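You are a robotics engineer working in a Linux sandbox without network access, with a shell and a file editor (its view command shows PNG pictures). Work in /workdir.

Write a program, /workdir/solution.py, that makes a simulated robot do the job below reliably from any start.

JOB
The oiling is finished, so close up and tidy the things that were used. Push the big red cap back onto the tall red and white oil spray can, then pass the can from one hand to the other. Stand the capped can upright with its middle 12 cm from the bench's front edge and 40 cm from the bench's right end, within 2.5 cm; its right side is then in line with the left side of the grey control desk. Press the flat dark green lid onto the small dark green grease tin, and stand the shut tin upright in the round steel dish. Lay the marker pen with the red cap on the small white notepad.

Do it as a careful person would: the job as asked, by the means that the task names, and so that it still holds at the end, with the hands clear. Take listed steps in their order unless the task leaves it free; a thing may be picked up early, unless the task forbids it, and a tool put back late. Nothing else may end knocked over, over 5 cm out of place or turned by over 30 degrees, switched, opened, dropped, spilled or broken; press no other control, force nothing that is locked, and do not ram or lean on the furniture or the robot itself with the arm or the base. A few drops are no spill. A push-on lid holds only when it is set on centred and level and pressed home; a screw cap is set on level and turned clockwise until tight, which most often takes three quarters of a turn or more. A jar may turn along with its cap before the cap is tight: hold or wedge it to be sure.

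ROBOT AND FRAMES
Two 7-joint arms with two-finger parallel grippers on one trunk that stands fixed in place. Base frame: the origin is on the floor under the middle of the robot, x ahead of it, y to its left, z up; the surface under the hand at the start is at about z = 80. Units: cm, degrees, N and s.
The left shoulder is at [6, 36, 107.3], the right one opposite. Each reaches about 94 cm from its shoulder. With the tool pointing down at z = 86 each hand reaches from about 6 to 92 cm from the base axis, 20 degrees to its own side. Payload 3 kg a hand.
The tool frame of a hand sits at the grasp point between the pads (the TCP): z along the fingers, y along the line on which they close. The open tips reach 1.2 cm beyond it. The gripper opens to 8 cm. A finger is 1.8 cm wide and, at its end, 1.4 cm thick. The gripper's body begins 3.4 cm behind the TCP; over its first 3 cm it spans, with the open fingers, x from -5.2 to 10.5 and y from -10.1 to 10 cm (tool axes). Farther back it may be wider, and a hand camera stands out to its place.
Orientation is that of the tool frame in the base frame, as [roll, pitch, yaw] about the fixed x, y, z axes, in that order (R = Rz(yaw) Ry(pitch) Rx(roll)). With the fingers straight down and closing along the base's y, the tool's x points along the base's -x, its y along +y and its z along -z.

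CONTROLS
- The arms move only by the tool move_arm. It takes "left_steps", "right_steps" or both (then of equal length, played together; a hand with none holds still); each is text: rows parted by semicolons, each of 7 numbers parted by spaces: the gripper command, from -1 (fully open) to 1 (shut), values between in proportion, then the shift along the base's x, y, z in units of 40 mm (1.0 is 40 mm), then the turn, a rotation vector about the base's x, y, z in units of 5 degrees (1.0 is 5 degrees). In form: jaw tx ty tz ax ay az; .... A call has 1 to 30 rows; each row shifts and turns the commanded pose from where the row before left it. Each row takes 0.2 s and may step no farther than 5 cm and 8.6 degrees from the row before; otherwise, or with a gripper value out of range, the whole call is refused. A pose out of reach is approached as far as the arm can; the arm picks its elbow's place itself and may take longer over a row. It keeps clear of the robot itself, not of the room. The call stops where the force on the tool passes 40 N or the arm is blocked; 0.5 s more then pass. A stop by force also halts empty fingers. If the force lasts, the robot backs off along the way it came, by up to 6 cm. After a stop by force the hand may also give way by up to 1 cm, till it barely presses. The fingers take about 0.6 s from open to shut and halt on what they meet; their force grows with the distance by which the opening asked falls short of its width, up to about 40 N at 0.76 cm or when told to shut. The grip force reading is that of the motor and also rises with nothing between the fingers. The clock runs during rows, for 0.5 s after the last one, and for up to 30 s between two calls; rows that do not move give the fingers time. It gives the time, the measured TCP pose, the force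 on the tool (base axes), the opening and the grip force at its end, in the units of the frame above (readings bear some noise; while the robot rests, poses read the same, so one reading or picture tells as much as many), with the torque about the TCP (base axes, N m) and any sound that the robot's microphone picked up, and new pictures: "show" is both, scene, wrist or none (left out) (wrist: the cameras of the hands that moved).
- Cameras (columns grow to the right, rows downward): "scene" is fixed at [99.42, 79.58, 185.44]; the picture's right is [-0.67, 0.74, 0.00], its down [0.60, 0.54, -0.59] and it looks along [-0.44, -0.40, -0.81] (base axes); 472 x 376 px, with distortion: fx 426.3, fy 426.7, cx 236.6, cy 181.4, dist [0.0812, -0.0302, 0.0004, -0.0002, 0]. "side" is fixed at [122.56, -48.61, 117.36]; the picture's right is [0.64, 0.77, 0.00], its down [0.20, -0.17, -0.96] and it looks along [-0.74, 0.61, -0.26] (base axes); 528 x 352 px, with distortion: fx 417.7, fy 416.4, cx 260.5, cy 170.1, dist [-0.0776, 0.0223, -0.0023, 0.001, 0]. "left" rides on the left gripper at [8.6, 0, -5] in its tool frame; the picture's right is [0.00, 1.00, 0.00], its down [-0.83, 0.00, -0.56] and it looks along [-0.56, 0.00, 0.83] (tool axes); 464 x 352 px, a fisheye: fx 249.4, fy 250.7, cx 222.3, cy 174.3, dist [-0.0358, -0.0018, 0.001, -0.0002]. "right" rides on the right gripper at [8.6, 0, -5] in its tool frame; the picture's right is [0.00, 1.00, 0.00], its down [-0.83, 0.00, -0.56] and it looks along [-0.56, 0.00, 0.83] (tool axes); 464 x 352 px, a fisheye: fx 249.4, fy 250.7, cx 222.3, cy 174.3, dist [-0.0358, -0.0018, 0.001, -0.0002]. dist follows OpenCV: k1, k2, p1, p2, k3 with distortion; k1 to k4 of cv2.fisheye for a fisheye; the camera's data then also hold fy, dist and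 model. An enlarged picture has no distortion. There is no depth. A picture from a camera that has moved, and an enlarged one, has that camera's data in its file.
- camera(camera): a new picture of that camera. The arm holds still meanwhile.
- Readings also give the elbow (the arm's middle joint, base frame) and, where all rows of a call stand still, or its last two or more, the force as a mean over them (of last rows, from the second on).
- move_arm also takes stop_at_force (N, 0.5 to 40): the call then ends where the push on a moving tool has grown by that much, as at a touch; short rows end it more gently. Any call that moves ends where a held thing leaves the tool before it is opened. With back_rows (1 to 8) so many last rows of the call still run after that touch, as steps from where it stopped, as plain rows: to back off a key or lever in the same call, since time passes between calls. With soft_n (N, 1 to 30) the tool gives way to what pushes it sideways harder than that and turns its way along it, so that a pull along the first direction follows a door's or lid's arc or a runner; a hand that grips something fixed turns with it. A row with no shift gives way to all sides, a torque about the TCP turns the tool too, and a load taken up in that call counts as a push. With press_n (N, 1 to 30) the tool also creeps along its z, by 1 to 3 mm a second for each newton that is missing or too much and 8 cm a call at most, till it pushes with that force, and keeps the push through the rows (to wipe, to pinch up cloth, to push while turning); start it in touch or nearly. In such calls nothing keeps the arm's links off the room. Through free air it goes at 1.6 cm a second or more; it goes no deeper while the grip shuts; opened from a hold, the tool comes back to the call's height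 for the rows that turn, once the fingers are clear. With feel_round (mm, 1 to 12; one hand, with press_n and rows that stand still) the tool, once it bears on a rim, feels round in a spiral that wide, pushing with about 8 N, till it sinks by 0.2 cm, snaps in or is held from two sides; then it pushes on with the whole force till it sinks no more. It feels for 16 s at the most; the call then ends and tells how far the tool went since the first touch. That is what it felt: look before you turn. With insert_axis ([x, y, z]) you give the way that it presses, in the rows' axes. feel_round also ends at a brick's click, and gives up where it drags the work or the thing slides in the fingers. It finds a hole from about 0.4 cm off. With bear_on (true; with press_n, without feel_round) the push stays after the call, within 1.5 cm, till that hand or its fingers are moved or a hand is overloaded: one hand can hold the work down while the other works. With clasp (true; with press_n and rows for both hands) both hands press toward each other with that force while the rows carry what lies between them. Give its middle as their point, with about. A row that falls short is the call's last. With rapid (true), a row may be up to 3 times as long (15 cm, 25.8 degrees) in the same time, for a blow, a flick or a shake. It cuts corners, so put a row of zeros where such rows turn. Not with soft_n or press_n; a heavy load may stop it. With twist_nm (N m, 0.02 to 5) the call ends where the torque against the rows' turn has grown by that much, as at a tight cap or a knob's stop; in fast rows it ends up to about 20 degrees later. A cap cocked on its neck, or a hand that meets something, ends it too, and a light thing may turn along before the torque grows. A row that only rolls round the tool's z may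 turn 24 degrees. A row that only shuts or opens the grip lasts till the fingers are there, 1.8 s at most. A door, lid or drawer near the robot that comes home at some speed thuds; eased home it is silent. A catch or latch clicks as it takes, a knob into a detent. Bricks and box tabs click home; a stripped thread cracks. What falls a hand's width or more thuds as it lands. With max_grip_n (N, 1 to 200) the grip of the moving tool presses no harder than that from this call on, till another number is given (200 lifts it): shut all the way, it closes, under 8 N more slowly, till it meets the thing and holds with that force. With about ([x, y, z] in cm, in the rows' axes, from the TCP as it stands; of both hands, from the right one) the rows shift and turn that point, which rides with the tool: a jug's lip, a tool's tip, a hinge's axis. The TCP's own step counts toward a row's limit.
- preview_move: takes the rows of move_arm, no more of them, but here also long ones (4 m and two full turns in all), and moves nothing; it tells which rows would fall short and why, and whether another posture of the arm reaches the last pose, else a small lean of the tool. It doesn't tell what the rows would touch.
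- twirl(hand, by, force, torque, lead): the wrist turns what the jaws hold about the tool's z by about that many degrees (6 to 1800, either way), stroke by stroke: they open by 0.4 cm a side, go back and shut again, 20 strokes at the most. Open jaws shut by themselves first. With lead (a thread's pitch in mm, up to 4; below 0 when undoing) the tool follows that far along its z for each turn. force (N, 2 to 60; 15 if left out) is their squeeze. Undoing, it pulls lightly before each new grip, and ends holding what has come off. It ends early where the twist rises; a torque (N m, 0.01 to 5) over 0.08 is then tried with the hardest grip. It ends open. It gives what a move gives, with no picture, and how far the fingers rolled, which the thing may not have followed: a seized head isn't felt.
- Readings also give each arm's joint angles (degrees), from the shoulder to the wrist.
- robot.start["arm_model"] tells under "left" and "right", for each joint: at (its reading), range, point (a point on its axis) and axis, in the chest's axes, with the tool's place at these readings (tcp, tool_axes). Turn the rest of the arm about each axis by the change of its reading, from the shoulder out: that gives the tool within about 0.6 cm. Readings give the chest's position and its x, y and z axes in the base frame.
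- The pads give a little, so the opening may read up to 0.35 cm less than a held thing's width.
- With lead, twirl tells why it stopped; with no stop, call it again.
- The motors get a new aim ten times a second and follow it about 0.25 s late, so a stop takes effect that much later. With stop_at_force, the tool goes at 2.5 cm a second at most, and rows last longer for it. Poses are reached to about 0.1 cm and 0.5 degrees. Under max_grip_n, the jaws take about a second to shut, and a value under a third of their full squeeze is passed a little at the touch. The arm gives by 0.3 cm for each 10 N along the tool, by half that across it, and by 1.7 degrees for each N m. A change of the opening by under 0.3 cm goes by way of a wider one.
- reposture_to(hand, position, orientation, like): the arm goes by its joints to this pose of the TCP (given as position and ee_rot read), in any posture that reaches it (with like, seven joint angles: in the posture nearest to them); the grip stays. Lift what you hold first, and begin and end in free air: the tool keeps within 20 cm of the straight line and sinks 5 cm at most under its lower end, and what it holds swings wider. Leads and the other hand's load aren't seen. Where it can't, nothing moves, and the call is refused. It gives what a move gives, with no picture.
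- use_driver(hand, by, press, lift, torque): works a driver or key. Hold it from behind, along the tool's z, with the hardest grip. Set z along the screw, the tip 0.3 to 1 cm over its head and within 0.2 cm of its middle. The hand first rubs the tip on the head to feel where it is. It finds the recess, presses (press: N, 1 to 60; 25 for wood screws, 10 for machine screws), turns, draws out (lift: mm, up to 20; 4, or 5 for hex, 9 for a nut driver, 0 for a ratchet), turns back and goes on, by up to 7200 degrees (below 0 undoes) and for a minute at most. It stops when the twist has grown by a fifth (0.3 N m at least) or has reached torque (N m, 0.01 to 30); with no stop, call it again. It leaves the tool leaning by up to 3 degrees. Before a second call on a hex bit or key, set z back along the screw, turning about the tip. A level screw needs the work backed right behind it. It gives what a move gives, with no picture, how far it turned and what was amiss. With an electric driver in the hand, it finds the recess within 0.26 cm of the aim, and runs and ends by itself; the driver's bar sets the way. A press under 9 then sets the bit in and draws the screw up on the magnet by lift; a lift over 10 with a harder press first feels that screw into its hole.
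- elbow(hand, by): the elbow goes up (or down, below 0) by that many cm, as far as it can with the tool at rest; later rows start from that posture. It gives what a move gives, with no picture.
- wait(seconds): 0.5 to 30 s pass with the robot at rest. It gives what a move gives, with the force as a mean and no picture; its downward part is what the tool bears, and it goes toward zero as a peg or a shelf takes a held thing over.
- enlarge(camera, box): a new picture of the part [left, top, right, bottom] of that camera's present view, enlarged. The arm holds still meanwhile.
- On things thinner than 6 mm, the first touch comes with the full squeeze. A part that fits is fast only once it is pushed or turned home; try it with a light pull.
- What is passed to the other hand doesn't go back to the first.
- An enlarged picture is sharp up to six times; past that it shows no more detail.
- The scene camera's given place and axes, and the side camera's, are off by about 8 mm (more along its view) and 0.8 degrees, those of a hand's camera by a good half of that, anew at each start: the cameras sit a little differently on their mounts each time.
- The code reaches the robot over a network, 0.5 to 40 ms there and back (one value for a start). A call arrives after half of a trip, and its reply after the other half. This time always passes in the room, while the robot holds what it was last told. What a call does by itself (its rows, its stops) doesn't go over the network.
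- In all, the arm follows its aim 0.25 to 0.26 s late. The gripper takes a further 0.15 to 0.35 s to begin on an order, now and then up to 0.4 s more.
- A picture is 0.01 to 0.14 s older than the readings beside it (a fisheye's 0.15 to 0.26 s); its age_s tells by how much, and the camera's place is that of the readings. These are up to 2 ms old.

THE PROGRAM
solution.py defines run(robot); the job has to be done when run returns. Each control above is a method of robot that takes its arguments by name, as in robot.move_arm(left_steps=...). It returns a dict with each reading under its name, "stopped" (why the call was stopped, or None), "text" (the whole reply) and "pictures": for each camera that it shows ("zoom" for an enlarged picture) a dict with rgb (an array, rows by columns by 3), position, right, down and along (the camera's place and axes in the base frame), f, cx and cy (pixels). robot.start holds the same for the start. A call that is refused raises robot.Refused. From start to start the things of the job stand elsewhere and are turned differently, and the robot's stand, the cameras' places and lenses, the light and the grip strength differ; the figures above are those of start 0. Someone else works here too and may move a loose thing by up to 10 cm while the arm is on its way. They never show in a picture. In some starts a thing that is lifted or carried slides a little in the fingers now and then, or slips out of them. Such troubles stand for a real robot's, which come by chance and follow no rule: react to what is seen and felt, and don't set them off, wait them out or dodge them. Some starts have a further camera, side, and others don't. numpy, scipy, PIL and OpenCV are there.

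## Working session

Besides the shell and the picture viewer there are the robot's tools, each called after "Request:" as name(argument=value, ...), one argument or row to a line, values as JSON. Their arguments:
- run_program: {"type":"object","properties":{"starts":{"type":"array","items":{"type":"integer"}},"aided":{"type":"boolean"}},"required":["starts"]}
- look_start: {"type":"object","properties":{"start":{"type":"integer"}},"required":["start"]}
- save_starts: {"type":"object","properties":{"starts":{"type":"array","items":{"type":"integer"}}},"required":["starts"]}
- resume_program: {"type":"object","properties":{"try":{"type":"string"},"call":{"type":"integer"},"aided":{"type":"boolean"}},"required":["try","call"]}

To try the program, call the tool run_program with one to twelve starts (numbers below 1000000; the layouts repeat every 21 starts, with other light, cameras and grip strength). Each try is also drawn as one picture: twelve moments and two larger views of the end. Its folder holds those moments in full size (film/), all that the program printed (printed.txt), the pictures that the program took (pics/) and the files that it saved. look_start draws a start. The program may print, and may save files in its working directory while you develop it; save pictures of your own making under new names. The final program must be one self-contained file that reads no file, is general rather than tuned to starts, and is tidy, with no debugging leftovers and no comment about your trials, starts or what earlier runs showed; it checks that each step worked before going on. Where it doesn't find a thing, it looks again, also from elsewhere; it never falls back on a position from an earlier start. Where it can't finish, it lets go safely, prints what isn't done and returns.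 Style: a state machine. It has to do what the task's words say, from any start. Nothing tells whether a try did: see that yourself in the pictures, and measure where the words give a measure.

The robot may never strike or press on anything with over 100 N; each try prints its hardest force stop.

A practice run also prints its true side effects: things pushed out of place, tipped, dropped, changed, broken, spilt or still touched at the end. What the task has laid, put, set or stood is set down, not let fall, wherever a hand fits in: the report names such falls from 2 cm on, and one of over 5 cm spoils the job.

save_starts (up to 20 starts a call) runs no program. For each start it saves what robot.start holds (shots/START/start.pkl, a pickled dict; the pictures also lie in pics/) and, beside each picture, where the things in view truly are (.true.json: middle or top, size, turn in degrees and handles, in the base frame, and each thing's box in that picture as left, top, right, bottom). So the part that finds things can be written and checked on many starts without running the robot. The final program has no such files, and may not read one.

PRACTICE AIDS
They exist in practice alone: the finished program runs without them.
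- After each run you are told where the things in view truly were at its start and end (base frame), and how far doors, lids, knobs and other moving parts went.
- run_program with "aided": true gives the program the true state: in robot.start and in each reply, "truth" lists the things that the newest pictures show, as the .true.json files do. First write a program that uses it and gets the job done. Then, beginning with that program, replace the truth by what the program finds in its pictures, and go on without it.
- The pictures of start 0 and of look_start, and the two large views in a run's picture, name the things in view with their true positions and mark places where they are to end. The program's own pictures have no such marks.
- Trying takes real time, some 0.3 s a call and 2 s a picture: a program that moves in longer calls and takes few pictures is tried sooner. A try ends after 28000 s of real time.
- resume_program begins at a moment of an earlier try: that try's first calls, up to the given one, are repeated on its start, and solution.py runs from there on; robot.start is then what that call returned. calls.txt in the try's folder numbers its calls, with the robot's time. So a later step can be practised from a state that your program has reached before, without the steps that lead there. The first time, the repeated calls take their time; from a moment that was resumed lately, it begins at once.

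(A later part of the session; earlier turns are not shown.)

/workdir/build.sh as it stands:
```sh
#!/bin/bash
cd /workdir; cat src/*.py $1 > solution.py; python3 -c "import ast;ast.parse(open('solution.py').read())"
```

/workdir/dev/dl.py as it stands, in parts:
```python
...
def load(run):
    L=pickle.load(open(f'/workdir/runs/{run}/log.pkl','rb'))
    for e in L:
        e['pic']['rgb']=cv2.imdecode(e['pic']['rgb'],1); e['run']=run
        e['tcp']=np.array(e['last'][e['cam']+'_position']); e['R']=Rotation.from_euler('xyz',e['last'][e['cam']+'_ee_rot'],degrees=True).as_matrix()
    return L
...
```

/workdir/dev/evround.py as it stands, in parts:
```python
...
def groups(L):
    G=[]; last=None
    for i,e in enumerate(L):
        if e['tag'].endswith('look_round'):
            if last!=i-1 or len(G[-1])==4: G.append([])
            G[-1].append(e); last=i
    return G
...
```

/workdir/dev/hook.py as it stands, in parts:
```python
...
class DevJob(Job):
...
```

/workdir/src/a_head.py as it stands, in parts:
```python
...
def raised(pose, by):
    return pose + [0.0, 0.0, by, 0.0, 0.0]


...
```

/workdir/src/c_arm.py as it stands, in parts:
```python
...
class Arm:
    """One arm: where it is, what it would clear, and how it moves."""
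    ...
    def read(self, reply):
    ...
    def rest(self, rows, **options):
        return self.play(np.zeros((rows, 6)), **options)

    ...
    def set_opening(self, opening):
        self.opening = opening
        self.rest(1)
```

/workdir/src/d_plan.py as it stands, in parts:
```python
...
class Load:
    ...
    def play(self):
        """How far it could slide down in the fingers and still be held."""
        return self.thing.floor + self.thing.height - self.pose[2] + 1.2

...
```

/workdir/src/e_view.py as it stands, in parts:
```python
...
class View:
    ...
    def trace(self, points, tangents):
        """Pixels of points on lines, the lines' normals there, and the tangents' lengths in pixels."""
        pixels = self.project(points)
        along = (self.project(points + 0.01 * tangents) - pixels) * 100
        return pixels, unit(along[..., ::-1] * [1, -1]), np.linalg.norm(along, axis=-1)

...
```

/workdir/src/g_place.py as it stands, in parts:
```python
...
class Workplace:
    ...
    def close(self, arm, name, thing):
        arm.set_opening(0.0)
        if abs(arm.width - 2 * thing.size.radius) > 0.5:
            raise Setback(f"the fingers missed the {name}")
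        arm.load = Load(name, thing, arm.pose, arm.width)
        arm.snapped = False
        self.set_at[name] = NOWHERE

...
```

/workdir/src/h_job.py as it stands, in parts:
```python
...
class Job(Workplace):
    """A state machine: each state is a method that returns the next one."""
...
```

Request:
resume_program(
  try="046_start135",
  call=79,
  aided=true,
)

```text
start 135: the program ran to its end; ended at 116 s after 7 calls; force stops 0; side effects: none; picture: runs/048_start135/film.png
truly, at the start (base frame, cm): penetrating oil can middle [74.6, 23.2, 88.1], turned -75.0 degrees; front of the bench top [63.2, 35.0, 80.0], turned -90.0 degrees; grease tin middle [75.9, 4.6, 82.5], turned -75.0 degrees; parts dish top [56.5, 19.1, 81.4], turned 89.0 degrees; marker pen middle [51.6, -17.1, 80.9], turned 105.0 degrees; pad of test records middle [64.9, -19.4, 80.4], turned 33.0 degrees; steel parts dish middle [56.5, 19.1, 82.1], turned 89.0 degrees; grease tin lid middle [72.0, -7.0, 80.5], turned -90.0 degrees; end cap middle [86.5, -20.6, 82.9], turned -50.0 degrees; end cap middle [86.7, -25.7, 82.9], turned -10.0 degrees; lid middle [70.0, 35.0, 82.3], turned -90.0 degrees; end cap middle [86.7, -15.7, 82.9], turned -90.0 degrees; tray of finished cylinders middle [84.2, -20.5, 80.6], turned -90.0 degrees; finished cylinder middle [86.5, -20.6, 81.5], turned -50.0 degrees; finished cylinder middle [86.7, -25.7, 81.5], turned -10.0 degrees; finished cylinder middle [86.7, -15.7, 81.5], turned -90.0 degrees
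truly, at the end (base frame, cm): penetrating oil can middle [71.6, 16.4, 88.1], turned -39.0 degrees; front of the bench top [63.2, 35.0, 80.0], turned -90.0 degrees; grease tin middle [75.9, 4.5, 82.5], turned -75.0 degrees; parts dish top [56.5, 19.1, 81.4], turned 89.0 degrees; marker pen middle [51.6, -17.1, 80.9], turned 105.0 degrees; pad of test records middle [64.9, -19.4, 80.4], turned 33.0 degrees; lid middle [71.3, 8.5, 83.3], turned 169.0 degrees; steel parts dish middle [56.5, 19.1, 82.1], turned 89.0 degrees; grease tin lid middle [72.0, -7.0, 80.5], turned -90.0 degrees; spring feeder slide middle [97.0, 22.5, 82.6], slid to 0.0 (shut 0.0, open 6.6); end cap middle [86.7, -15.7, 82.9], turned -90.0 degrees; finished cylinder middle [86.7, -15.7, 81.5], turned -90.0 degrees; end cap middle [86.5, -20.6, 82.9], turned -50.0 degrees; tray of finished cylinders middle [84.2, -20.5, 80.6], turned -90.0 degrees; finished cylinder middle [86.5, -20.6, 81.5], turned -50.0 degrees; red disc part middle [96.1, 39.5, 83.9], turned -90.0 degrees
truly, parts that move: spring feeder slide slides from 0 (shut) to 66 (open) mm: 0 at the start, 0 to 0 on the way, 0 at the end; cap pusher slides from 0 (shut) to 83 (open) mm: 0 at the start, 0 to 0 on the way, 0 at the end; upper coils slides from 0 (shut) to 8 (open) mm: 0 at the start, 0 to 0 on the way, 0 at the end
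[ 74.76        23.02        95.15       -29.8994764    0.10000137] 6.49 109.3
112.4 stopped in row 13 (left hand): the held thing left the tool; the commanded pose is now the measured one [68.43, 9.92, 99.46] 0.0 pop
None [([71.2, 16.4, 88.3], 3)]
None [([71.6, 16.4, 88.1], 0)]
None [([71.6, 16.4, 88.1], 0)]
```

```bash
cd /workdir && cat > dev/exp_can.py <<'E'

import os
PLAN=[(4.3,2.0),(5.5,2.0),(4.3,1.0),(5.5,1.0)]
def run(robot):
    k=0
    while True:
        try: os.mkdir('/workdir/dev/cnt/%d'%k); break
        except FileExistsError: k+=1
        except Exception as e:
            import time; k=time.time_ns()//1000; print('no counter',e); break
    H,PACE=PLAN[k%len(PLAN)]
    arm=Arm(robot,'left'); arm.opening=0.0
    a=raised(arm.pose,H); b=np.array([61+k//len(PLAN)%3,-5,a[2],a[3]-60,0.])
    steps=np.vstack([arm.steps([a],2.0),np.zeros((1,6))])
    n=int(np.ceil(np.linalg.norm((b-a)[:3])/PACE))
    steps=np.vstack([steps,np.tile(np.r_[(b-a)[:3]/n,0,0,(b-a)[3]/n],(n,1))])
    rep=arm.play(steps)
    print('H',H,'pace',PACE,rep['t'],str(rep['stopped'])[:20],rep['left_position'],rep['left_gripper_width'],rep.get('heard'))
    robot.wait(seconds=1.5)
E
mkdir -p dev/cnt; ./build.sh dev/exp_can.py
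```

```text
(no output)
```

Request:
resume_program(
  try="046_start135",
  call=79,
)

```text
start 135: the program ran to its end; ended at 114 s after 2 calls; force stops 0; side effects: none; picture: runs/049_start135/film.png
truly, at the start (base frame, cm): penetrating oil can middle [74.6, 23.2, 88.1], turned -75.0 degrees; front of the bench top [63.2, 35.0, 80.0], turned -90.0 degrees; grease tin middle [75.9, 4.6, 82.5], turned -75.0 degrees; parts dish top [56.5, 19.1, 81.4], turned 89.0 degrees; marker pen middle [51.6, -17.1, 80.9], turned 105.0 degrees; pad of test records middle [64.9, -19.4, 80.4], turned 33.0 degrees; steel parts dish middle [56.5, 19.1, 82.1], turned 89.0 degrees; grease tin lid middle [72.0, -7.0, 80.5], turned -90.0 degrees; end cap middle [86.5, -20.6, 82.9], turned -50.0 degrees; end cap middle [86.7, -25.7, 82.9], turned -10.0 degrees; lid middle [70.0, 35.0, 82.3], turned -90.0 degrees; end cap middle [86.7, -15.7, 82.9], turned -90.0 degrees; tray of finished cylinders middle [84.2, -20.5, 80.6], turned -90.0 degrees; finished cylinder middle [86.5, -20.6, 81.5], turned -50.0 degrees; finished cylinder middle [86.7, -25.7, 81.5], turned -10.0 degrees; finished cylinder middle [86.7, -15.7, 81.5], turned -90.0 degrees
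truly, at the end (base frame, cm): penetrating oil can middle [74.4, 22.6, 88.1], turned -75.0 degrees; front of the bench top [63.2, 35.0, 80.0], turned -90.0 degrees; grease tin middle [75.9, 4.6, 82.5], turned -75.0 degrees; parts dish top [56.5, 19.1, 81.4], turned 89.0 degrees; marker pen middle [51.6, -17.1, 80.9], turned 105.0 degrees; pad of test records middle [64.9, -19.4, 80.4], turned 33.0 degrees; lid middle [74.4, 22.6, 95.3], turned -89.0 degrees; steel parts dish middle [56.5, 19.1, 82.1], turned 89.0 degrees; grease tin lid middle [72.0, -7.0, 80.5], turned -90.0 degrees; spring feeder slide middle [97.0, 22.5, 82.6], slid to 0.0 (shut 0.0, open 6.6); end cap middle [86.7, -15.7, 82.9], turned -90.0 degrees; finished cylinder middle [86.7, -15.7, 81.5], turned -90.0 degrees; red disc part middle [96.1, 39.5, 83.9], turned -90.0 degrees; end cap middle [86.5, -20.6, 82.9], turned -50.0 degrees; tray of finished cylinders middle [84.2, -20.5, 80.6], turned -90.0 degrees; finished cylinder middle [86.5, -20.6, 81.5], turned -50.0 degrees
truly, parts that move: spring feeder slide slides from 0 (shut) to 66 (open) mm: 0 at the start, 0 to 0 on the way, 0 at the end; cap pusher slides from 0 (shut) to 83 (open) mm: 0 at the start, 0 to 0 on the way, 0 at the end
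H 4.3 pace 2.0 112.0 stopped in row 11 (l [70.18, 13.55, 99.49] 0.0 None
```

Request:
resume_program(
  try="046_start135",
  call=79,
)

```text
start 135: the program ran to its end; ended at 116 s after 2 calls; force stops 0; side effects: lubricant/cap is still touched; picture: runs/050_start135/film.png
truly, at the start (base frame, cm): penetrating oil can middle [74.6, 23.2, 88.1], turned -75.0 degrees; front of the bench top [63.2, 35.0, 80.0], turned -90.0 degrees; grease tin middle [75.9, 4.6, 82.5], turned -75.0 degrees; parts dish top [56.5, 19.1, 81.4], turned 89.0 degrees; marker pen middle [51.6, -17.1, 80.9], turned 105.0 degrees; pad of test records middle [64.9, -19.4, 80.4], turned 33.0 degrees; steel parts dish middle [56.5, 19.1, 82.1], turned 89.0 degrees; grease tin lid middle [72.0, -7.0, 80.5], turned -90.0 degrees; end cap middle [86.5, -20.6, 82.9], turned -50.0 degrees; end cap middle [86.7, -25.7, 82.9], turned -10.0 degrees; lid middle [70.0, 35.0, 82.3], turned -90.0 degrees; end cap middle [86.7, -15.7, 82.9], turned -90.0 degrees; tray of finished cylinders middle [84.2, -20.5, 80.6], turned -90.0 degrees; finished cylinder middle [86.5, -20.6, 81.5], turned -50.0 degrees; finished cylinder middle [86.7, -25.7, 81.5], turned -10.0 degrees; finished cylinder middle [86.7, -15.7, 81.5], turned -90.0 degrees
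truly, at the end (base frame, cm): penetrating oil can middle [61.1, -5.0, 93.5], turned -135.0 degrees; front of the bench top [63.2, 35.0, 80.0], turned -90.0 degrees; grease tin middle [75.9, 4.6, 82.5], turned -75.0 degrees; parts dish top [56.5, 19.1, 81.4], turned 89.0 degrees; marker pen middle [51.6, -17.1, 80.9], turned 105.0 degrees; pad of test records middle [64.9, -19.4, 80.4], turned 33.0 degrees; lid middle [61.0, -5.0, 100.8], turned -149.0 degrees; grease tin lid middle [72.0, -7.0, 80.5], turned -90.0 degrees; steel parts dish middle [56.5, 19.1, 82.1], turned 89.0 degrees; end cap middle [86.7, -15.7, 82.9], turned -90.0 degrees; finished cylinder middle [86.7, -15.7, 81.5], turned -90.0 degrees; tray of finished cylinders middle [84.2, -20.5, 80.6], turned -90.0 degrees; end cap middle [86.5, -20.6, 82.9], turned -50.0 degrees; finished cylinder middle [86.5, -20.6, 81.5], turned -50.0 degrees; end cap middle [86.7, -25.7, 82.9], turned -10.0 degrees; finished cylinder middle [86.7, -25.7, 81.5], turned -10.0 degrees
truly, parts that move: spring feeder slide slides from 0 (shut) to 66 (open) mm: 0 at the start, 0 to 0 on the way, 0 at the end; cap pusher slides from 0 (shut) to 83 (open) mm: 0 at the start, 0 to 0 on the way, 0 at the end
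H 5.5 pace 2.0 113.8 None [61.02, -5.1, 100.58] 6.49 None
```

Request:
resume_program(
  try="046_start135",
  call=79,
)

```text
start 135: the program ran to its end; ended at 120 s after 3 calls; force stops 0; side effects: lubricant/cap is still touched; picture: runs/051_start135/film.png
truly, at the start (base frame, cm): penetrating oil can middle [74.6, 23.2, 88.1], turned -75.0 degrees; front of the bench top [63.2, 35.0, 80.0], turned -90.0 degrees; grease tin middle [75.9, 4.6, 82.5], turned -75.0 degrees; parts dish top [56.5, 19.1, 81.4], turned 89.0 degrees; marker pen middle [51.6, -17.1, 80.9], turned 105.0 degrees; pad of test records middle [64.9, -19.4, 80.4], turned 33.0 degrees; steel parts dish middle [56.5, 19.1, 82.1], turned 89.0 degrees; grease tin lid middle [72.0, -7.0, 80.5], turned -90.0 degrees; end cap middle [86.5, -20.6, 82.9], turned -50.0 degrees; end cap middle [86.7, -25.7, 82.9], turned -10.0 degrees; lid middle [70.0, 35.0, 82.3], turned -90.0 degrees; end cap middle [86.7, -15.7, 82.9], turned -90.0 degrees; tray of finished cylinders middle [84.2, -20.5, 80.6], turned -90.0 degrees; finished cylinder middle [86.5, -20.6, 81.5], turned -50.0 degrees; finished cylinder middle [86.7, -25.7, 81.5], turned -10.0 degrees; finished cylinder middle [86.7, -15.7, 81.5], turned -90.0 degrees
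truly, at the end (base frame, cm): penetrating oil can middle [61.1, -5.1, 92.4], turned -135.0 degrees; front of the bench top [63.2, 35.0, 80.0], turned -90.0 degrees; grease tin middle [75.9, 4.6, 82.5], turned -75.0 degrees; parts dish top [56.5, 19.1, 81.4], turned 89.0 degrees; marker pen middle [51.6, -17.1, 80.9], turned 105.0 degrees; pad of test records middle [64.9, -19.4, 80.4], turned 33.0 degrees; lid middle [61.0, -5.1, 99.6], turned -149.0 degrees; grease tin lid middle [72.0, -7.0, 80.5], turned -90.0 degrees; steel parts dish middle [56.5, 19.1, 82.1], turned 89.0 degrees; end cap middle [86.7, -15.7, 82.9], turned -90.0 degrees; finished cylinder middle [86.7, -15.7, 81.5], turned -90.0 degrees; tray of finished cylinders middle [84.2, -20.5, 80.6], turned -90.0 degrees; end cap middle [86.5, -20.6, 82.9], turned -50.0 degrees; finished cylinder middle [86.5, -20.6, 81.5], turned -50.0 degrees; end cap middle [86.7, -25.7, 82.9], turned -10.0 degrees; finished cylinder middle [86.7, -25.7, 81.5], turned -10.0 degrees
truly, parts that move: spring feeder slide slides from 0 (shut) to 66 (open) mm: 0 at the start, 0 to 0 on the way, 0 at the end; cap pusher slides from 0 (shut) to 83 (open) mm: 0 at the start, 0 to 0 on the way, 0 at the end
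H 4.3 pace 1.0 117.6 None [60.97, -5.21, 99.48] 6.49 None
```

Request:
resume_program(
  try="046_start135",
  call=79,
)

```text
start 135: the program ran to its end; ended at 120 s after 3 calls; force stops 0; side effects: lubricant/cap is still touched; picture: runs/052_start135/film.png
truly, at the start (base frame, cm): penetrating oil can middle [74.6, 23.2, 88.1], turned -75.0 degrees; front of the bench top [63.2, 35.0, 80.0], turned -90.0 degrees; grease tin middle [75.9, 4.6, 82.5], turned -75.0 degrees; parts dish top [56.5, 19.1, 81.4], turned 89.0 degrees; marker pen middle [51.6, -17.1, 80.9], turned 105.0 degrees; pad of test records middle [64.9, -19.4, 80.4], turned 33.0 degrees; steel parts dish middle [56.5, 19.1, 82.1], turned 89.0 degrees; grease tin lid middle [72.0, -7.0, 80.5], turned -90.0 degrees; end cap middle [86.5, -20.6, 82.9], turned -50.0 degrees; end cap middle [86.7, -25.7, 82.9], turned -10.0 degrees; lid middle [70.0, 35.0, 82.3], turned -90.0 degrees; end cap middle [86.7, -15.7, 82.9], turned -90.0 degrees; tray of finished cylinders middle [84.2, -20.5, 80.6], turned -90.0 degrees; finished cylinder middle [86.5, -20.6, 81.5], turned -50.0 degrees; finished cylinder middle [86.7, -25.7, 81.5], turned -10.0 degrees; finished cylinder middle [86.7, -15.7, 81.5], turned -90.0 degrees
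truly, at the end (base frame, cm): penetrating oil can middle [61.1, -5.0, 93.6], turned -135.0 degrees; front of the bench top [63.2, 35.0, 80.0], turned -90.0 degrees; grease tin middle [75.9, 4.6, 82.5], turned -75.0 degrees; parts dish top [56.5, 19.1, 81.4], turned 89.0 degrees; marker pen middle [51.6, -17.1, 80.9], turned 105.0 degrees; pad of test records middle [64.9, -19.4, 80.4], turned 33.0 degrees; lid middle [61.0, -5.0, 100.8], turned -150.0 degrees; grease tin lid middle [72.0, -7.0, 80.5], turned -90.0 degrees; steel parts dish middle [56.5, 19.1, 82.1], turned 89.0 degrees; end cap middle [86.7, -15.7, 82.9], turned -90.0 degrees; finished cylinder middle [86.7, -15.7, 81.5], turned -90.0 degrees; tray of finished cylinders middle [84.2, -20.5, 80.6], turned -90.0 degrees; end cap middle [86.5, -20.6, 82.9], turned -50.0 degrees; finished cylinder middle [86.5, -20.6, 81.5], turned -50.0 degrees; end cap middle [86.7, -25.7, 82.9], turned -10.0 degrees; finished cylinder middle [86.7, -25.7, 81.5], turned -10.0 degrees
truly, parts that move: spring feeder slide slides from 0 (shut) to 66 (open) mm: 0 at the start, 0 to 0 on the way, 0 at the end; cap pusher slides from 0 (shut) to 83 (open) mm: 0 at the start, 0 to 0 on the way, 0 at the end
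H 5.5 pace 1.0 117.6 None [61.04, -5.11, 100.7] 6.49 None
```

```bash
cd /workdir && rm -rf dev/cnt; grep -oh "'heard': [^}]*" runs/*/trace.txt | sort | uniq -c | sort -rn | head; grep -l "pop" runs/*/trace.txt | while read f; do grep "pop" $f | sed -E 's/ j\[[^]]*\]//; s/ T\[[^]]*\]//' | cut -c1-260 | sed "s#^#$(dirname $f | cut -d/ -f2) #"; done; cat runs/048_start135/calls.txt | tail -9; ls runs/048_start135/pics runs/048_start135/film
```

```text
    296 'heard': 'snap'
     31 'heard': 'thud'
      8 'heard': 'pop'
      1 'heard': 'thud, thud, thud'
      1 'heard': 'thud, thud'
      1 'heard': 'snap', 'hardest press of base, trunk or arm so far': '41 N'
011_start8 126 t250.4 stow_tin/bring/travel/move l n18  -> [60.57, 13.36, 91.76] [179.9, 0.3, 170.8] w0.00 F[-1.3, -0.6, -0.2] stopped in row 14 (left hand): the held thing left the tool {'heard': 'pop'}
023_start70 99 t179.6 pass_can/close/set_opening r n1  -> [61.18, -5.55, 91.94] [52.3, -89.9, -142.0] w6.50 F[-2.18, 0.17, 0.3]  {'heard': 'pop'}
025_start10 103 t177.9 pass_can/let_go/set_opening l n1  -> [60.6, -0.01, 99.41] [-179.7, -0.5, 90.5] w7.98 F[0.95, -0.22, -0.15]  {'heard': 'pop'}
025_start11 159 t297.4 pass_can/close/set_opening r n1  -> [65.9, -5.36, 92.05] [95.0, -89.9, -154.7] w6.53 F[-1.45, -0.95, 0.06]  {'heard': 'pop'}
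034_start20 86 t130.6 pass_can/close/set_opening r n1  -> [60.7, -0.41, 92.03] [-80.3, -89.7, -9.7] w6.56 F[-1.48, -0.34, 0.1]  {'heard': 'pop'}
041_start0 92 t147.5 pass_can/close/set_opening r n1  -> [55.55, -5.81, 91.85] [-139.6, -89.6, 9.7] w6.54 F[-1.31, 1.3, -0.05]  {'heard': 'pop'}
041_start9 94 t138.2 pass_can/close/set_opening r n1  -> [61.02, -5.51, 91.93] [-120.3, -89.8, 30.4] w6.49 F[-0.62, -0.13, -0.13]  {'heard': 'pop'}
042_start17 362 t666.4 pass_can/let_go/set_opening l n1  -> [60.83, -4.87, 99.49] [-180.0, -0.1, 90.2] w7.99 F[0.95, -0.08, -0.69]  {'heard': 'pop'}
78 107.7 s move_arm
79 109.3 s move_arm
80 112.4 s move_arm
81 112.4 s camera
82 113.5 s wait
83 113.5 s camera
84 114.5 s wait
85 114.6 s camera
86 115.6 s wait
runs/048_start135/film:
00_0s.png
01_13s.png
02_18s.png
03_32s.png
04_51s.png
05_56s.png
06_72s.png
07_78s.png
08_88s.png
09_100s.png
10_108s.png
11_116s.png

runs/048_start135/pics:
098_left.json
098_left.png
101_left.json
101_left.png
103_left.json
103_left.png
```

```bash
cd /workdir && for r in 023_start70:99 025_start10:103 034_start20:86 041_start0:92 041_start9:94 042_start17:362; do n=${r#*:}; echo == $r; awk -v a=$((n-3)) -v b=$((n+2)) '$1>=a && $1<=b' runs/${r%:*}/trace.txt | sed -E 's/ j\[[^]]*\]//' | cut -c1-190; grep -c snap runs/${r%:*}/trace.txt; python3 - <<E
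import pickle
L=pickle.load(open('runs/${r%:*}/log.pkl','rb'))
b=[e for e in L if e['n']<$n and 'cap' in e['truth'] and 'can' in e['truth']][-1]
a=[e for e in L if e['n']>$n and 'cap' in e['truth'] and 'can' in e['truth']][-1]
for e in (b,a): print('    ->',e['n'],[(e['truth'][k]['centre'],e['truth'][k]['foot_top_z'],e['truth'][k]['tilt'],e['truth'][k]['yaw']) for k in('can','cap')])
E
done; python3 -c "
import pickle
L=pickle.load(open('/workdir/runs/041_start0/log.pkl','rb'))
print([e['truth']['cap'] for e in L if 'cap' in e['truth']][-1]);print([e['truth']['can'] for e in L if 'can' in e['truth']][-1])"
```

```text
== 023_start70:99
96 t173.7 pass_can/move r n3  -> [61.13, -11.52, 91.95] [-30.7, -89.7, -59.1] w7.99 F[-0.5, -0.1, -0.4] T[0.02, 0.03, -0.02]  
97 t175.0 pass_can l n4  -> [60.95, -4.96, 99.49] [-179.9, 0.1, 90.2] w6.56 F[0.16, -0.02, -2.89] T[0.03, -0.01, -0.01]  
98 t177.9 pass_can/feel r n12 {'stop_at_force': 5.0} -> [61.29, -5.54, 92.07] [-45.6, -89.7, -44.2] w7.99 F[-0.3, 0.0, 0.1] T[0.03, -0.01, -0.01]  
99 t179.6 pass_can/close/set_opening r n1  -> [61.18, -5.55, 91.94] [52.3, -89.9, -142.0] w6.50 F[-2.18, 0.17, 0.3] T[-0.05, -0.16, 0.02]  {'heard': 'pop'}
100 t181.4 pass_can/let_go/set_opening l n1  -> [61.05, -4.98, 99.63] [-179.9, 0.1, 90.2] w7.93 F[0.87, -0.03, -0.17] T[0.01, -0.02, -0.01]  
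101 t182.3 pass_can/move l n2  -> [61.01, -5.02, 104.68] [-179.9, 0.1, 90.2] w7.93 F[-0.9, -0.6, -0.4] T[-0.02, -0.01, 0.04]  
2
    -> 87 [([76.0, 20.3, 88.1], [80.0, 96.1], 0, -167.0), ([76.0, 20.3, 95.3], [93.0, 97.6], 0, -94.0)]
    -> 189 [([61.1, -5.1, 88.1], [80.0, 96.1], 0, 133.0), ([61.2, -5.1, 95.4], [93.1, 97.7], 0, -154.0)]
== 025_start10:103
100 t172.3 pass_can l n4  -> [60.62, 0.0, 99.4] [179.9, -0.2, 90.5] w6.54 F[0.01, -0.07, -2.97] T[0.0, 0.01, 0.03]  
101 t175.2 pass_can/feel r n12 {'stop_at_force': 5.0} -> [60.77, -0.85, 92.08] [-84.0, -89.8, -6.2] w7.98 F[0.2, -0.7, 0.4] T[0.03, 0.01, 0.0]  
102 t176.8 pass_can/close/set_opening r n1  -> [60.76, -0.76, 92.13] [-59.9, -89.9, -30.2] w6.51 F[-2.02, -0.02, 0.2] T[0.01, -0.06, 0.0]  
103 t177.9 pass_can/let_go/set_opening l n1  -> [60.6, -0.01, 99.41] [-179.7, -0.5, 90.5] w7.98 F[0.95, -0.22, -0.15] T[0.03, -0.02, 0.01]  {'heard': 'pop'}
104 t178.8 pass_can/move l n2  -> [60.52, -0.02, 104.43] [180.0, -0.7, 90.5] w7.98 F[0.3, 0.5, -0.3] T[0.01, 0.01, 0.02]  
105 t182.5 pass_can/park/move l n15  -> [41.97, 46.21, 109.76] [-179.9, -0.5, -179.8] w7.98 F[-0.4, -0.1, 0.5] T[-0.03, 0.04, -0.02]  
2
    -> 90 [([69.7, 29.5, 88.1], [80.0, 96.1], 0, 10.0), ([69.7, 29.5, 95.3], [93.0, 97.6], 0, -30.0)]
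    -> 193 [([60.8, 0.2, 88.1], [80.0, 96.1], 0, -50.0), ([60.9, 0.2, 95.4], [93.1, 97.7], 0, -90.0)]
== 034_start20:86
83 t124.4 pass_can/move r n3  -> [60.76, -6.38, 92.12] [-26.0, -89.8, -64.1] w8.01 F[0.2, 0.3, 0.4] T[-0.01, 0.01, -0.01]  
84 t125.8 pass_can l n4  -> [60.65, 0.15, 99.33] [-179.9, -0.2, 90.0] w6.51 F[0.24, 0.01, -2.93] T[0.02, -0.04, -0.02]  
85 t128.7 pass_can/feel r n12 {'stop_at_force': 5.0} -> [60.8, -0.36, 92.17] [-50.6, -89.7, -39.5] w8.01 F[-0.1, 0.1, 0.1] T[-0.03, 0.01, 0.01]  
86 t130.6 pass_can/close/set_opening r n1  -> [60.7, -0.41, 92.03] [-80.3, -89.7, -9.7] w6.56 F[-1.48, -0.34, 0.1] T[0.06, -0.09, 0.01]  {'heard': 'pop'}
87 t132.1 pass_can/let_go/set_opening l n1  -> [60.6, 0.16, 99.34] [180.0, -0.2, 90.0] w7.99 F[0.53, 0.41, 0.48] T[-0.01, -0.02, -0.02]  
88 t133.1 pass_can/move l n2  -> [60.5, 0.14, 104.36] [180.0, -0.1, 90.0] w7.99 F[0.2, -0.6, 0.2] T[0.03, 0.01, 0.03]  
2
    -> 74 [([75.6, 26.8, 88.1], [80.0, 96.1], 0, -137.0), ([75.6, 26.8, 95.3], [93.0, 97.6], 0, -90.0)]
    -> 189 [([60.8, 0.3, 88.1], [80.0, 96.1], 0, 163.0), ([60.7, 0.3, 95.4], [93.1, 97.7], 0, -150.0)]
== 041_start0:92
89 t141.5 pass_can/move r n1  -> [51.77, -10.29, 92.02] [-111.3, -89.9, -18.4] w8.01 F[-1.0, -0.1, -0.4] T[0.03, -0.04, -0.02]  
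90 t142.8 pass_can l n4  -> [55.71, -5.19, 99.33] [-179.9, 0.1, 50.0] w6.56 F[0.0, -0.12, -3.06] T[-0.01, 0.0, 0.0]  
91 t145.9 pass_can/feel r n13 {'stop_at_force': 5.0} -> [55.63, -5.81, 91.85] [-113.8, -89.9, -16.2] w8.01 F[1.0, -0.9, 0.0] T[0.0, -0.02, -0.01]  
92 t147.5 pass_can/close/set_opening r n1  -> [55.55, -5.81, 91.85] [-139.6, -89.6, 9.7] w6.54 F[-1.31, 1.3, -0.05] T[-0.17, -0.13, 0.01]  {'heard': 'pop'}
93 t149.1 pass_can/let_go/set_opening l n1  -> [55.76, -5.23, 99.48] [179.9, 0.2, 50.0] w8.00 F[0.7, -0.59, 0.13] T[0.0, -0.01, 0.0]  
94 t150.0 pass_can/move l n2  -> [55.54, -5.25, 104.5] [180.0, 0.2, 50.0] w8.00 F[0.9, 1.1, -0.7] T[-0.05, 0.03, 0.01]  
2
    -> 78 [([66.2, 22.9, 88.1], [80.0, 96.1], 0, -90.0), ([66.2, 22.9, 95.3], [93.0, 97.6], 0, -75.0)]
    -> 487 [([56.1, -5.6, 88.1], [80.0, 96.1], 0, 170.0), ([56.1, -5.7, 95.4], [93.1, 97.7], 0, -175.0)]
== 041_start9:94
91 t132.4 pass_can/move r n3  -> [61.31, -11.35, 92.3] [-53.8, -89.9, -36.2] w8.01 F[0.7, -1.1, -0.6] T[0.01, -0.03, 0.02]  
92 t133.7 pass_can l n4  -> [60.95, -4.77, 99.37] [-179.8, 0.1, 90.1] w6.47 F[-0.04, -0.19, -3.03] T[0.05, 0.0, -0.01]  
93 t136.6 pass_can/feel r n12 {'stop_at_force': 5.0} -> [61.08, -5.51, 92.0] [-81.3, -89.9, -8.7] w8.01 F[-0.6, -0.2, 0.2] T[0.03, 0.02, 0.0]  
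94 t138.2 pass_can/close/set_opening r n1  -> [61.02, -5.51, 91.93] [-120.3, -89.8, 30.4] w6.49 F[-0.62, -0.13, -0.13] T[-0.03, -0.05, 0.02]  {'heard': 'pop'}
95 t139.3 pass_can/let_go/set_opening l n1  -> [60.98, -4.77, 99.33] [-179.8, 0.1, 89.6] w7.99 F[0.3, -0.07, 0.01] T[0.0, -0.01, 0.0]  
96 t140.3 pass_can/move l n2  -> [60.77, -4.79, 104.19] [-179.8, 0.1, 89.5] w7.99 F[0.5, -0.4, 0.3] T[0.01, 0.03, 0.05]  
2
    -> 83 [([74.6, 23.2, 88.1], [80.0, 96.1], 0, -75.0), ([74.6, 23.2, 95.3], [93.0, 97.6], 0, -90.0)]
    -> 318 [([61.1, -4.8, 88.1], [80.0, 96.1], 0, -135.0), ([61.0, -4.8, 95.4], [93.1, 97.7], 0, -150.0)]
== 042_start17:362
359 t660.7 pass_can l n4  -> [60.93, -4.91, 99.52] [-179.8, -0.3, 90.1] w6.52 F[0.04, 0.08, -3.17] T[0.02, 0.0, -0.01]  
360 t663.6 pass_can/feel r n12 {'stop_at_force': 5.0} -> [61.21, -5.6, 92.01] [-141.4, -89.6, 51.5] w8.00 F[0.7, -1.0, 0.6] T[0.0, -0.01, 0.0]  
361 t665.3 pass_can/close/set_opening r n1  -> [61.12, -5.56, 91.99] [-146.7, -89.7, 57.0] w6.57 F[-2.37, 0.18, 0.4] T[0.02, -0.03, 0.01]  
362 t666.4 pass_can/let_go/set_opening l n1  -> [60.83, -4.87, 99.49] [-180.0, -0.1, 90.2] w7.99 F[0.95, -0.08, -0.69] T[0.0, 0.01, 0.01]  {'heard': 'pop'}
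363 t667.3 pass_can/move l n2  -> [60.49, -4.74, 104.55] [-179.7, -0.2, 90.2] w7.99 F[0.3, 0.7, 0.1] T[0.04, 0.0, -0.02]  
364 t671.3 pass_can/park/move l n16  -> [41.67, 46.26, 110.05] [-179.8, -0.2, -179.8] w7.99 F[0.6, 0.5, -0.4] T[0.01, 0.03, 0.01]  
2
    -> 349 [([72.4, 22.5, 88.1], [80.0, 96.1], 0, 133.0), ([72.4, 22.5, 95.3], [93.0, 97.6], 0, -101.0)]
    -> 525 [([61.4, -4.7, 88.1], [80.0, 96.1], 0, 73.0), ([61.4, -4.7, 95.4], [93.1, 97.7], 0, -161.0)]
{'name': 'lid', 'centre': [56.1, -5.7, 95.4], 'size': [6.6, 6.6, 4.6], 'yaw': -175.0, 'tilt': 0, 'foot_top_z': [93.1, 97.7]}
{'name': 'penetrating oil can', 'centre': [56.1, -5.6, 88.1], 'size': [6.6, 6.6, 16.2], 'yaw': 170.0, 'tilt': 0, 'foot_top_z': [80.0, 96.1]}
```

```bash
cd /workdir && cat > dev/pops.py <<'E'
import re,glob,sys,numpy as np
from scipy.spatial.transform import Rotation as R
def parse(l):
    m=re.search(r"-> (\[.*?\]) (\[.*?\]) w([\d.]+) F(\[.*?\]) T(\[.*?\])",l); return [np.array(eval(g)) for g in m.groups()]
rows=[]
for f in sorted(sum((glob.glob('/workdir/runs/%s/trace.txt'%p) for p in sys.argv[1:]),[])):
    L=open(f).read().split('\n')
    for i,l in enumerate(L):
        if 'pass_can/close/set_opening r' in l and 'pass_can/feel r' in L[i-1] and 'pass_can l' in L[i-2]:
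            lp,lr,_,lF,lT=parse(L[i-2]); rp,rr,*_=parse(L[i-1]); _,_,w,F,T=parse(l)
            A=R.from_euler('xyz',rr,degrees=True).as_matrix(); B=R.from_euler('xyz',lr,degrees=True).as_matrix()
            y=A[:,1]*np.sign(A[0,1]); zc=B[:,2]
            d=(rp-(lp+zc*7.4))@y; ang=np.degrees(np.arcsin(y@zc))
            rows.append((abs(d),f.split('/')[-2],d,ang,F@y,T@np.cross([0,0,1],y),'pop' in l or 'pop' in L[i+1]))
rows.sort()
print(len(rows),'pops',sum(r[-1] for r in rows))
a=np.array([r[2:] for r in rows],float)
print('offset pct',np.percentile(a[:,0],[0,10,50,90,100]).round(2),'angle',np.percentile(a[:,1],[0,10,50,90,100]).round(2),'F',np.percentile(a[:,2],[0,10,50,90,100]).round(2),'T',np.percentile(a[:,3],[0,10,50,90,100]).round(2))
X=np.c_[a[:,:2],np.ones(len(a))][a[:,-1]==0]; print('F fit',np.linalg.lstsq(X,a[a[:,-1]==0,2],rcond=None)[0].round(2),'T fit',np.linalg.lstsq(X,a[a[:,-1]==0,3],rcond=None)[0].round(2))
for r in rows:
    if r[-1] or r in rows[-14:]: print('%-14s off %.2f ang %.2f F %.2f T %.2f %s'%(*r[1:-1],'POP'*r[-1]))
E
python3 dev/pops.py '01[6-9]_*' '0[2-4]*'; python3 - <<'E'
import re,glob,collections
c=collections.Counter()
for f in glob.glob('/workdir/runs/0[2-4]*/trace.txt'):
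    for l in open(f):
        if 'snap' in l:
            m=re.search(r"t[\d.]+ (\w+)\S* .*?'press_n': (\d+)",l); c[m.groups() if m else l.split()[2]]+=1
print(c)
E
```

```text
101 pops 7
offset pct [-0.33 -0.15  0.    0.23  0.41] angle [-0.58 -0.22  0.03  0.29  0.65] F [-3.29 -1.9  -0.04  1.89  3.51] T [-0.21 -0.07 -0.    0.06  0.12]
F fit [-9.17 -0.12  0.08] T fit [-0.17 -0.01  0.  ]
025_start10    off 0.14 ang 0.30 F -2.02 T -0.06 POP
041_start9     off 0.16 ang -0.10 F -0.62 T -0.05 POP
034_start20    off 0.16 ang 0.13 F -1.48 T -0.09 POP
029_start1     off 0.23 ang -0.20 F -1.62 T -0.06 
025_start11    off 0.23 ang 0.06 F -1.73 T -0.18 POP
042_start8     off 0.24 ang 0.20 F -1.28 T -0.02 
020_start8     off -0.24 ang 0.27 F 3.10 T 0.12 
029_start16    off 0.25 ang 0.04 F -2.50 T -0.11 
043_start12    off -0.28 ang 0.00 F 2.07 T 0.01 
042_start17    off 0.31 ang 0.05 F -2.37 T -0.03 POP
023_start64    off -0.32 ang 0.04 F 2.18 T 0.04 
043_start17    off -0.33 ang 0.42 F 3.51 T -0.16 
021_start50    off 0.34 ang 0.00 F -2.76 T -0.13 
022_start57    off 0.35 ang 0.28 F -2.54 T -0.07 
041_start0     off 0.35 ang -0.01 F -1.84 T -0.21 POP
023_start70    off 0.35 ang 0.11 F -2.18 T -0.16 POP
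030_start16    off 0.41 ang -0.19 F -3.29 T -0.07 
Counter({('cap_can', '20'): 115, ('shut_tin', '12'): 92, ('shut_tin', '18'): 12, 'cap_can/pick/feel/_move_arm': 1, ('cap_can', '10'): 1})
```

```bash
cd /workdir && python3 - <<'E'
import glob,pickle,collections
c=collections.Counter()
for r in sorted(glob.glob('runs/0[2-4]*')):
    try: T=open(r+'/trace.txt').read(); L=pickle.load(open(r+'/log.pkl','rb'))
    except Exception: continue
    if 'job is done' not in open(r+'/printed.txt').read(): continue
    cap=[e['truth']['cap'] for e in L if 'cap' in e['truth']]; lid=[e['truth']['lid'] for e in L if 'lid' in e['truth']]
    if cap and lid: c[('pop' in T,cap[-1]['centre'][2],cap[-1]['foot_top_z'][0],lid[-1]['centre'][2])]+=1
for k,v in sorted(c.items()): print('pop heard %s  cap z %s foot %s  lid z %s'%k,':',v)
E
cat > dev/exp_pass.py <<'E'

def _exp_close(s,arm,name,thing):
    if not (name=='can' and arm is s.right): return Job.close(s,arm,name,thing)
    left,right=s.arms; R=s.robot
    across=right.axes[:,1]*np.sign(right.axes[0,1])
    def heard(): return R.last.get('heard') or ''
    for mode in ('gentle','soft','fast'):
      for want in (0.0,0.3,-0.3,0.55):
        point=left.position+(left.position[2]-right.position[2])*left.axes[:,2]+want*across
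        for k in range(8):
            off=(point-right.position)@across
            if abs(off)<0.05: break
            right.play([np.r_[0.7*off*across,0,0,0]])
        right.opening=0.0; t=R.last['t']
        o={'gentle':dict(max_grip_n=5),'soft':dict(max_grip_n=5,soft_n=1),'fast':dict(max_grip_n=200)}[mode]
        right.rest(1 if mode!='soft' else 12,**o); h=heard(); t=R.last['t']-t
        right.rest(3); F1=right.force@across; w1=right.width; h+='|'+heard()
        right.rest(4,max_grip_n=200); h+='|'+heard()
        msg='%s off %.2f (%d) t%.1f w%.2f F%.1f -> w%.2f F%.1f %s'%(mode,want-off,k,t,w1,F1,right.width,right.force@across,h)
        if 'pop' in h:
            z=left.position[2]; left.snapped=False; start=left.pose
            for f in (10,20,30):
                left.rest(8,press_n=f,insert_axis=[0,0,-1]); msg+=' press %d dz %.2f %s'%(f,left.position[2]-z,heard())
                if left.snapped: break
            left.rest(4); right.rest(4); msg+=' after Fz %.1f %.1f %s'%(left.force[2],right.force[2],heard())
            if not left.snapped: print(msg); raise SystemExit
        right.aim=right.position,right.axes if mode=='soft' else right.aim[1]
        right.set_opening(8.0); print(msg,heard())
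        left.rest(3)
        if left.force[2]>-1.5: print('can gone',left.force); raise SystemExit
    raise SystemExit
DevJob.close=_exp_close
_run=run
def run(robot):
    try: _run(robot)
    except SystemExit: pass
E
./build.sh "dev/hook.py dev/exp_pass.py"
```

```text
pop heard False  cap z 95.3 foot 93.0  lid z 81.9 : 1
pop heard False  cap z 95.3 foot 93.0  lid z 86.2 : 93
pop heard True  cap z 95.4 foot 93.1  lid z 86.2 : 6
```

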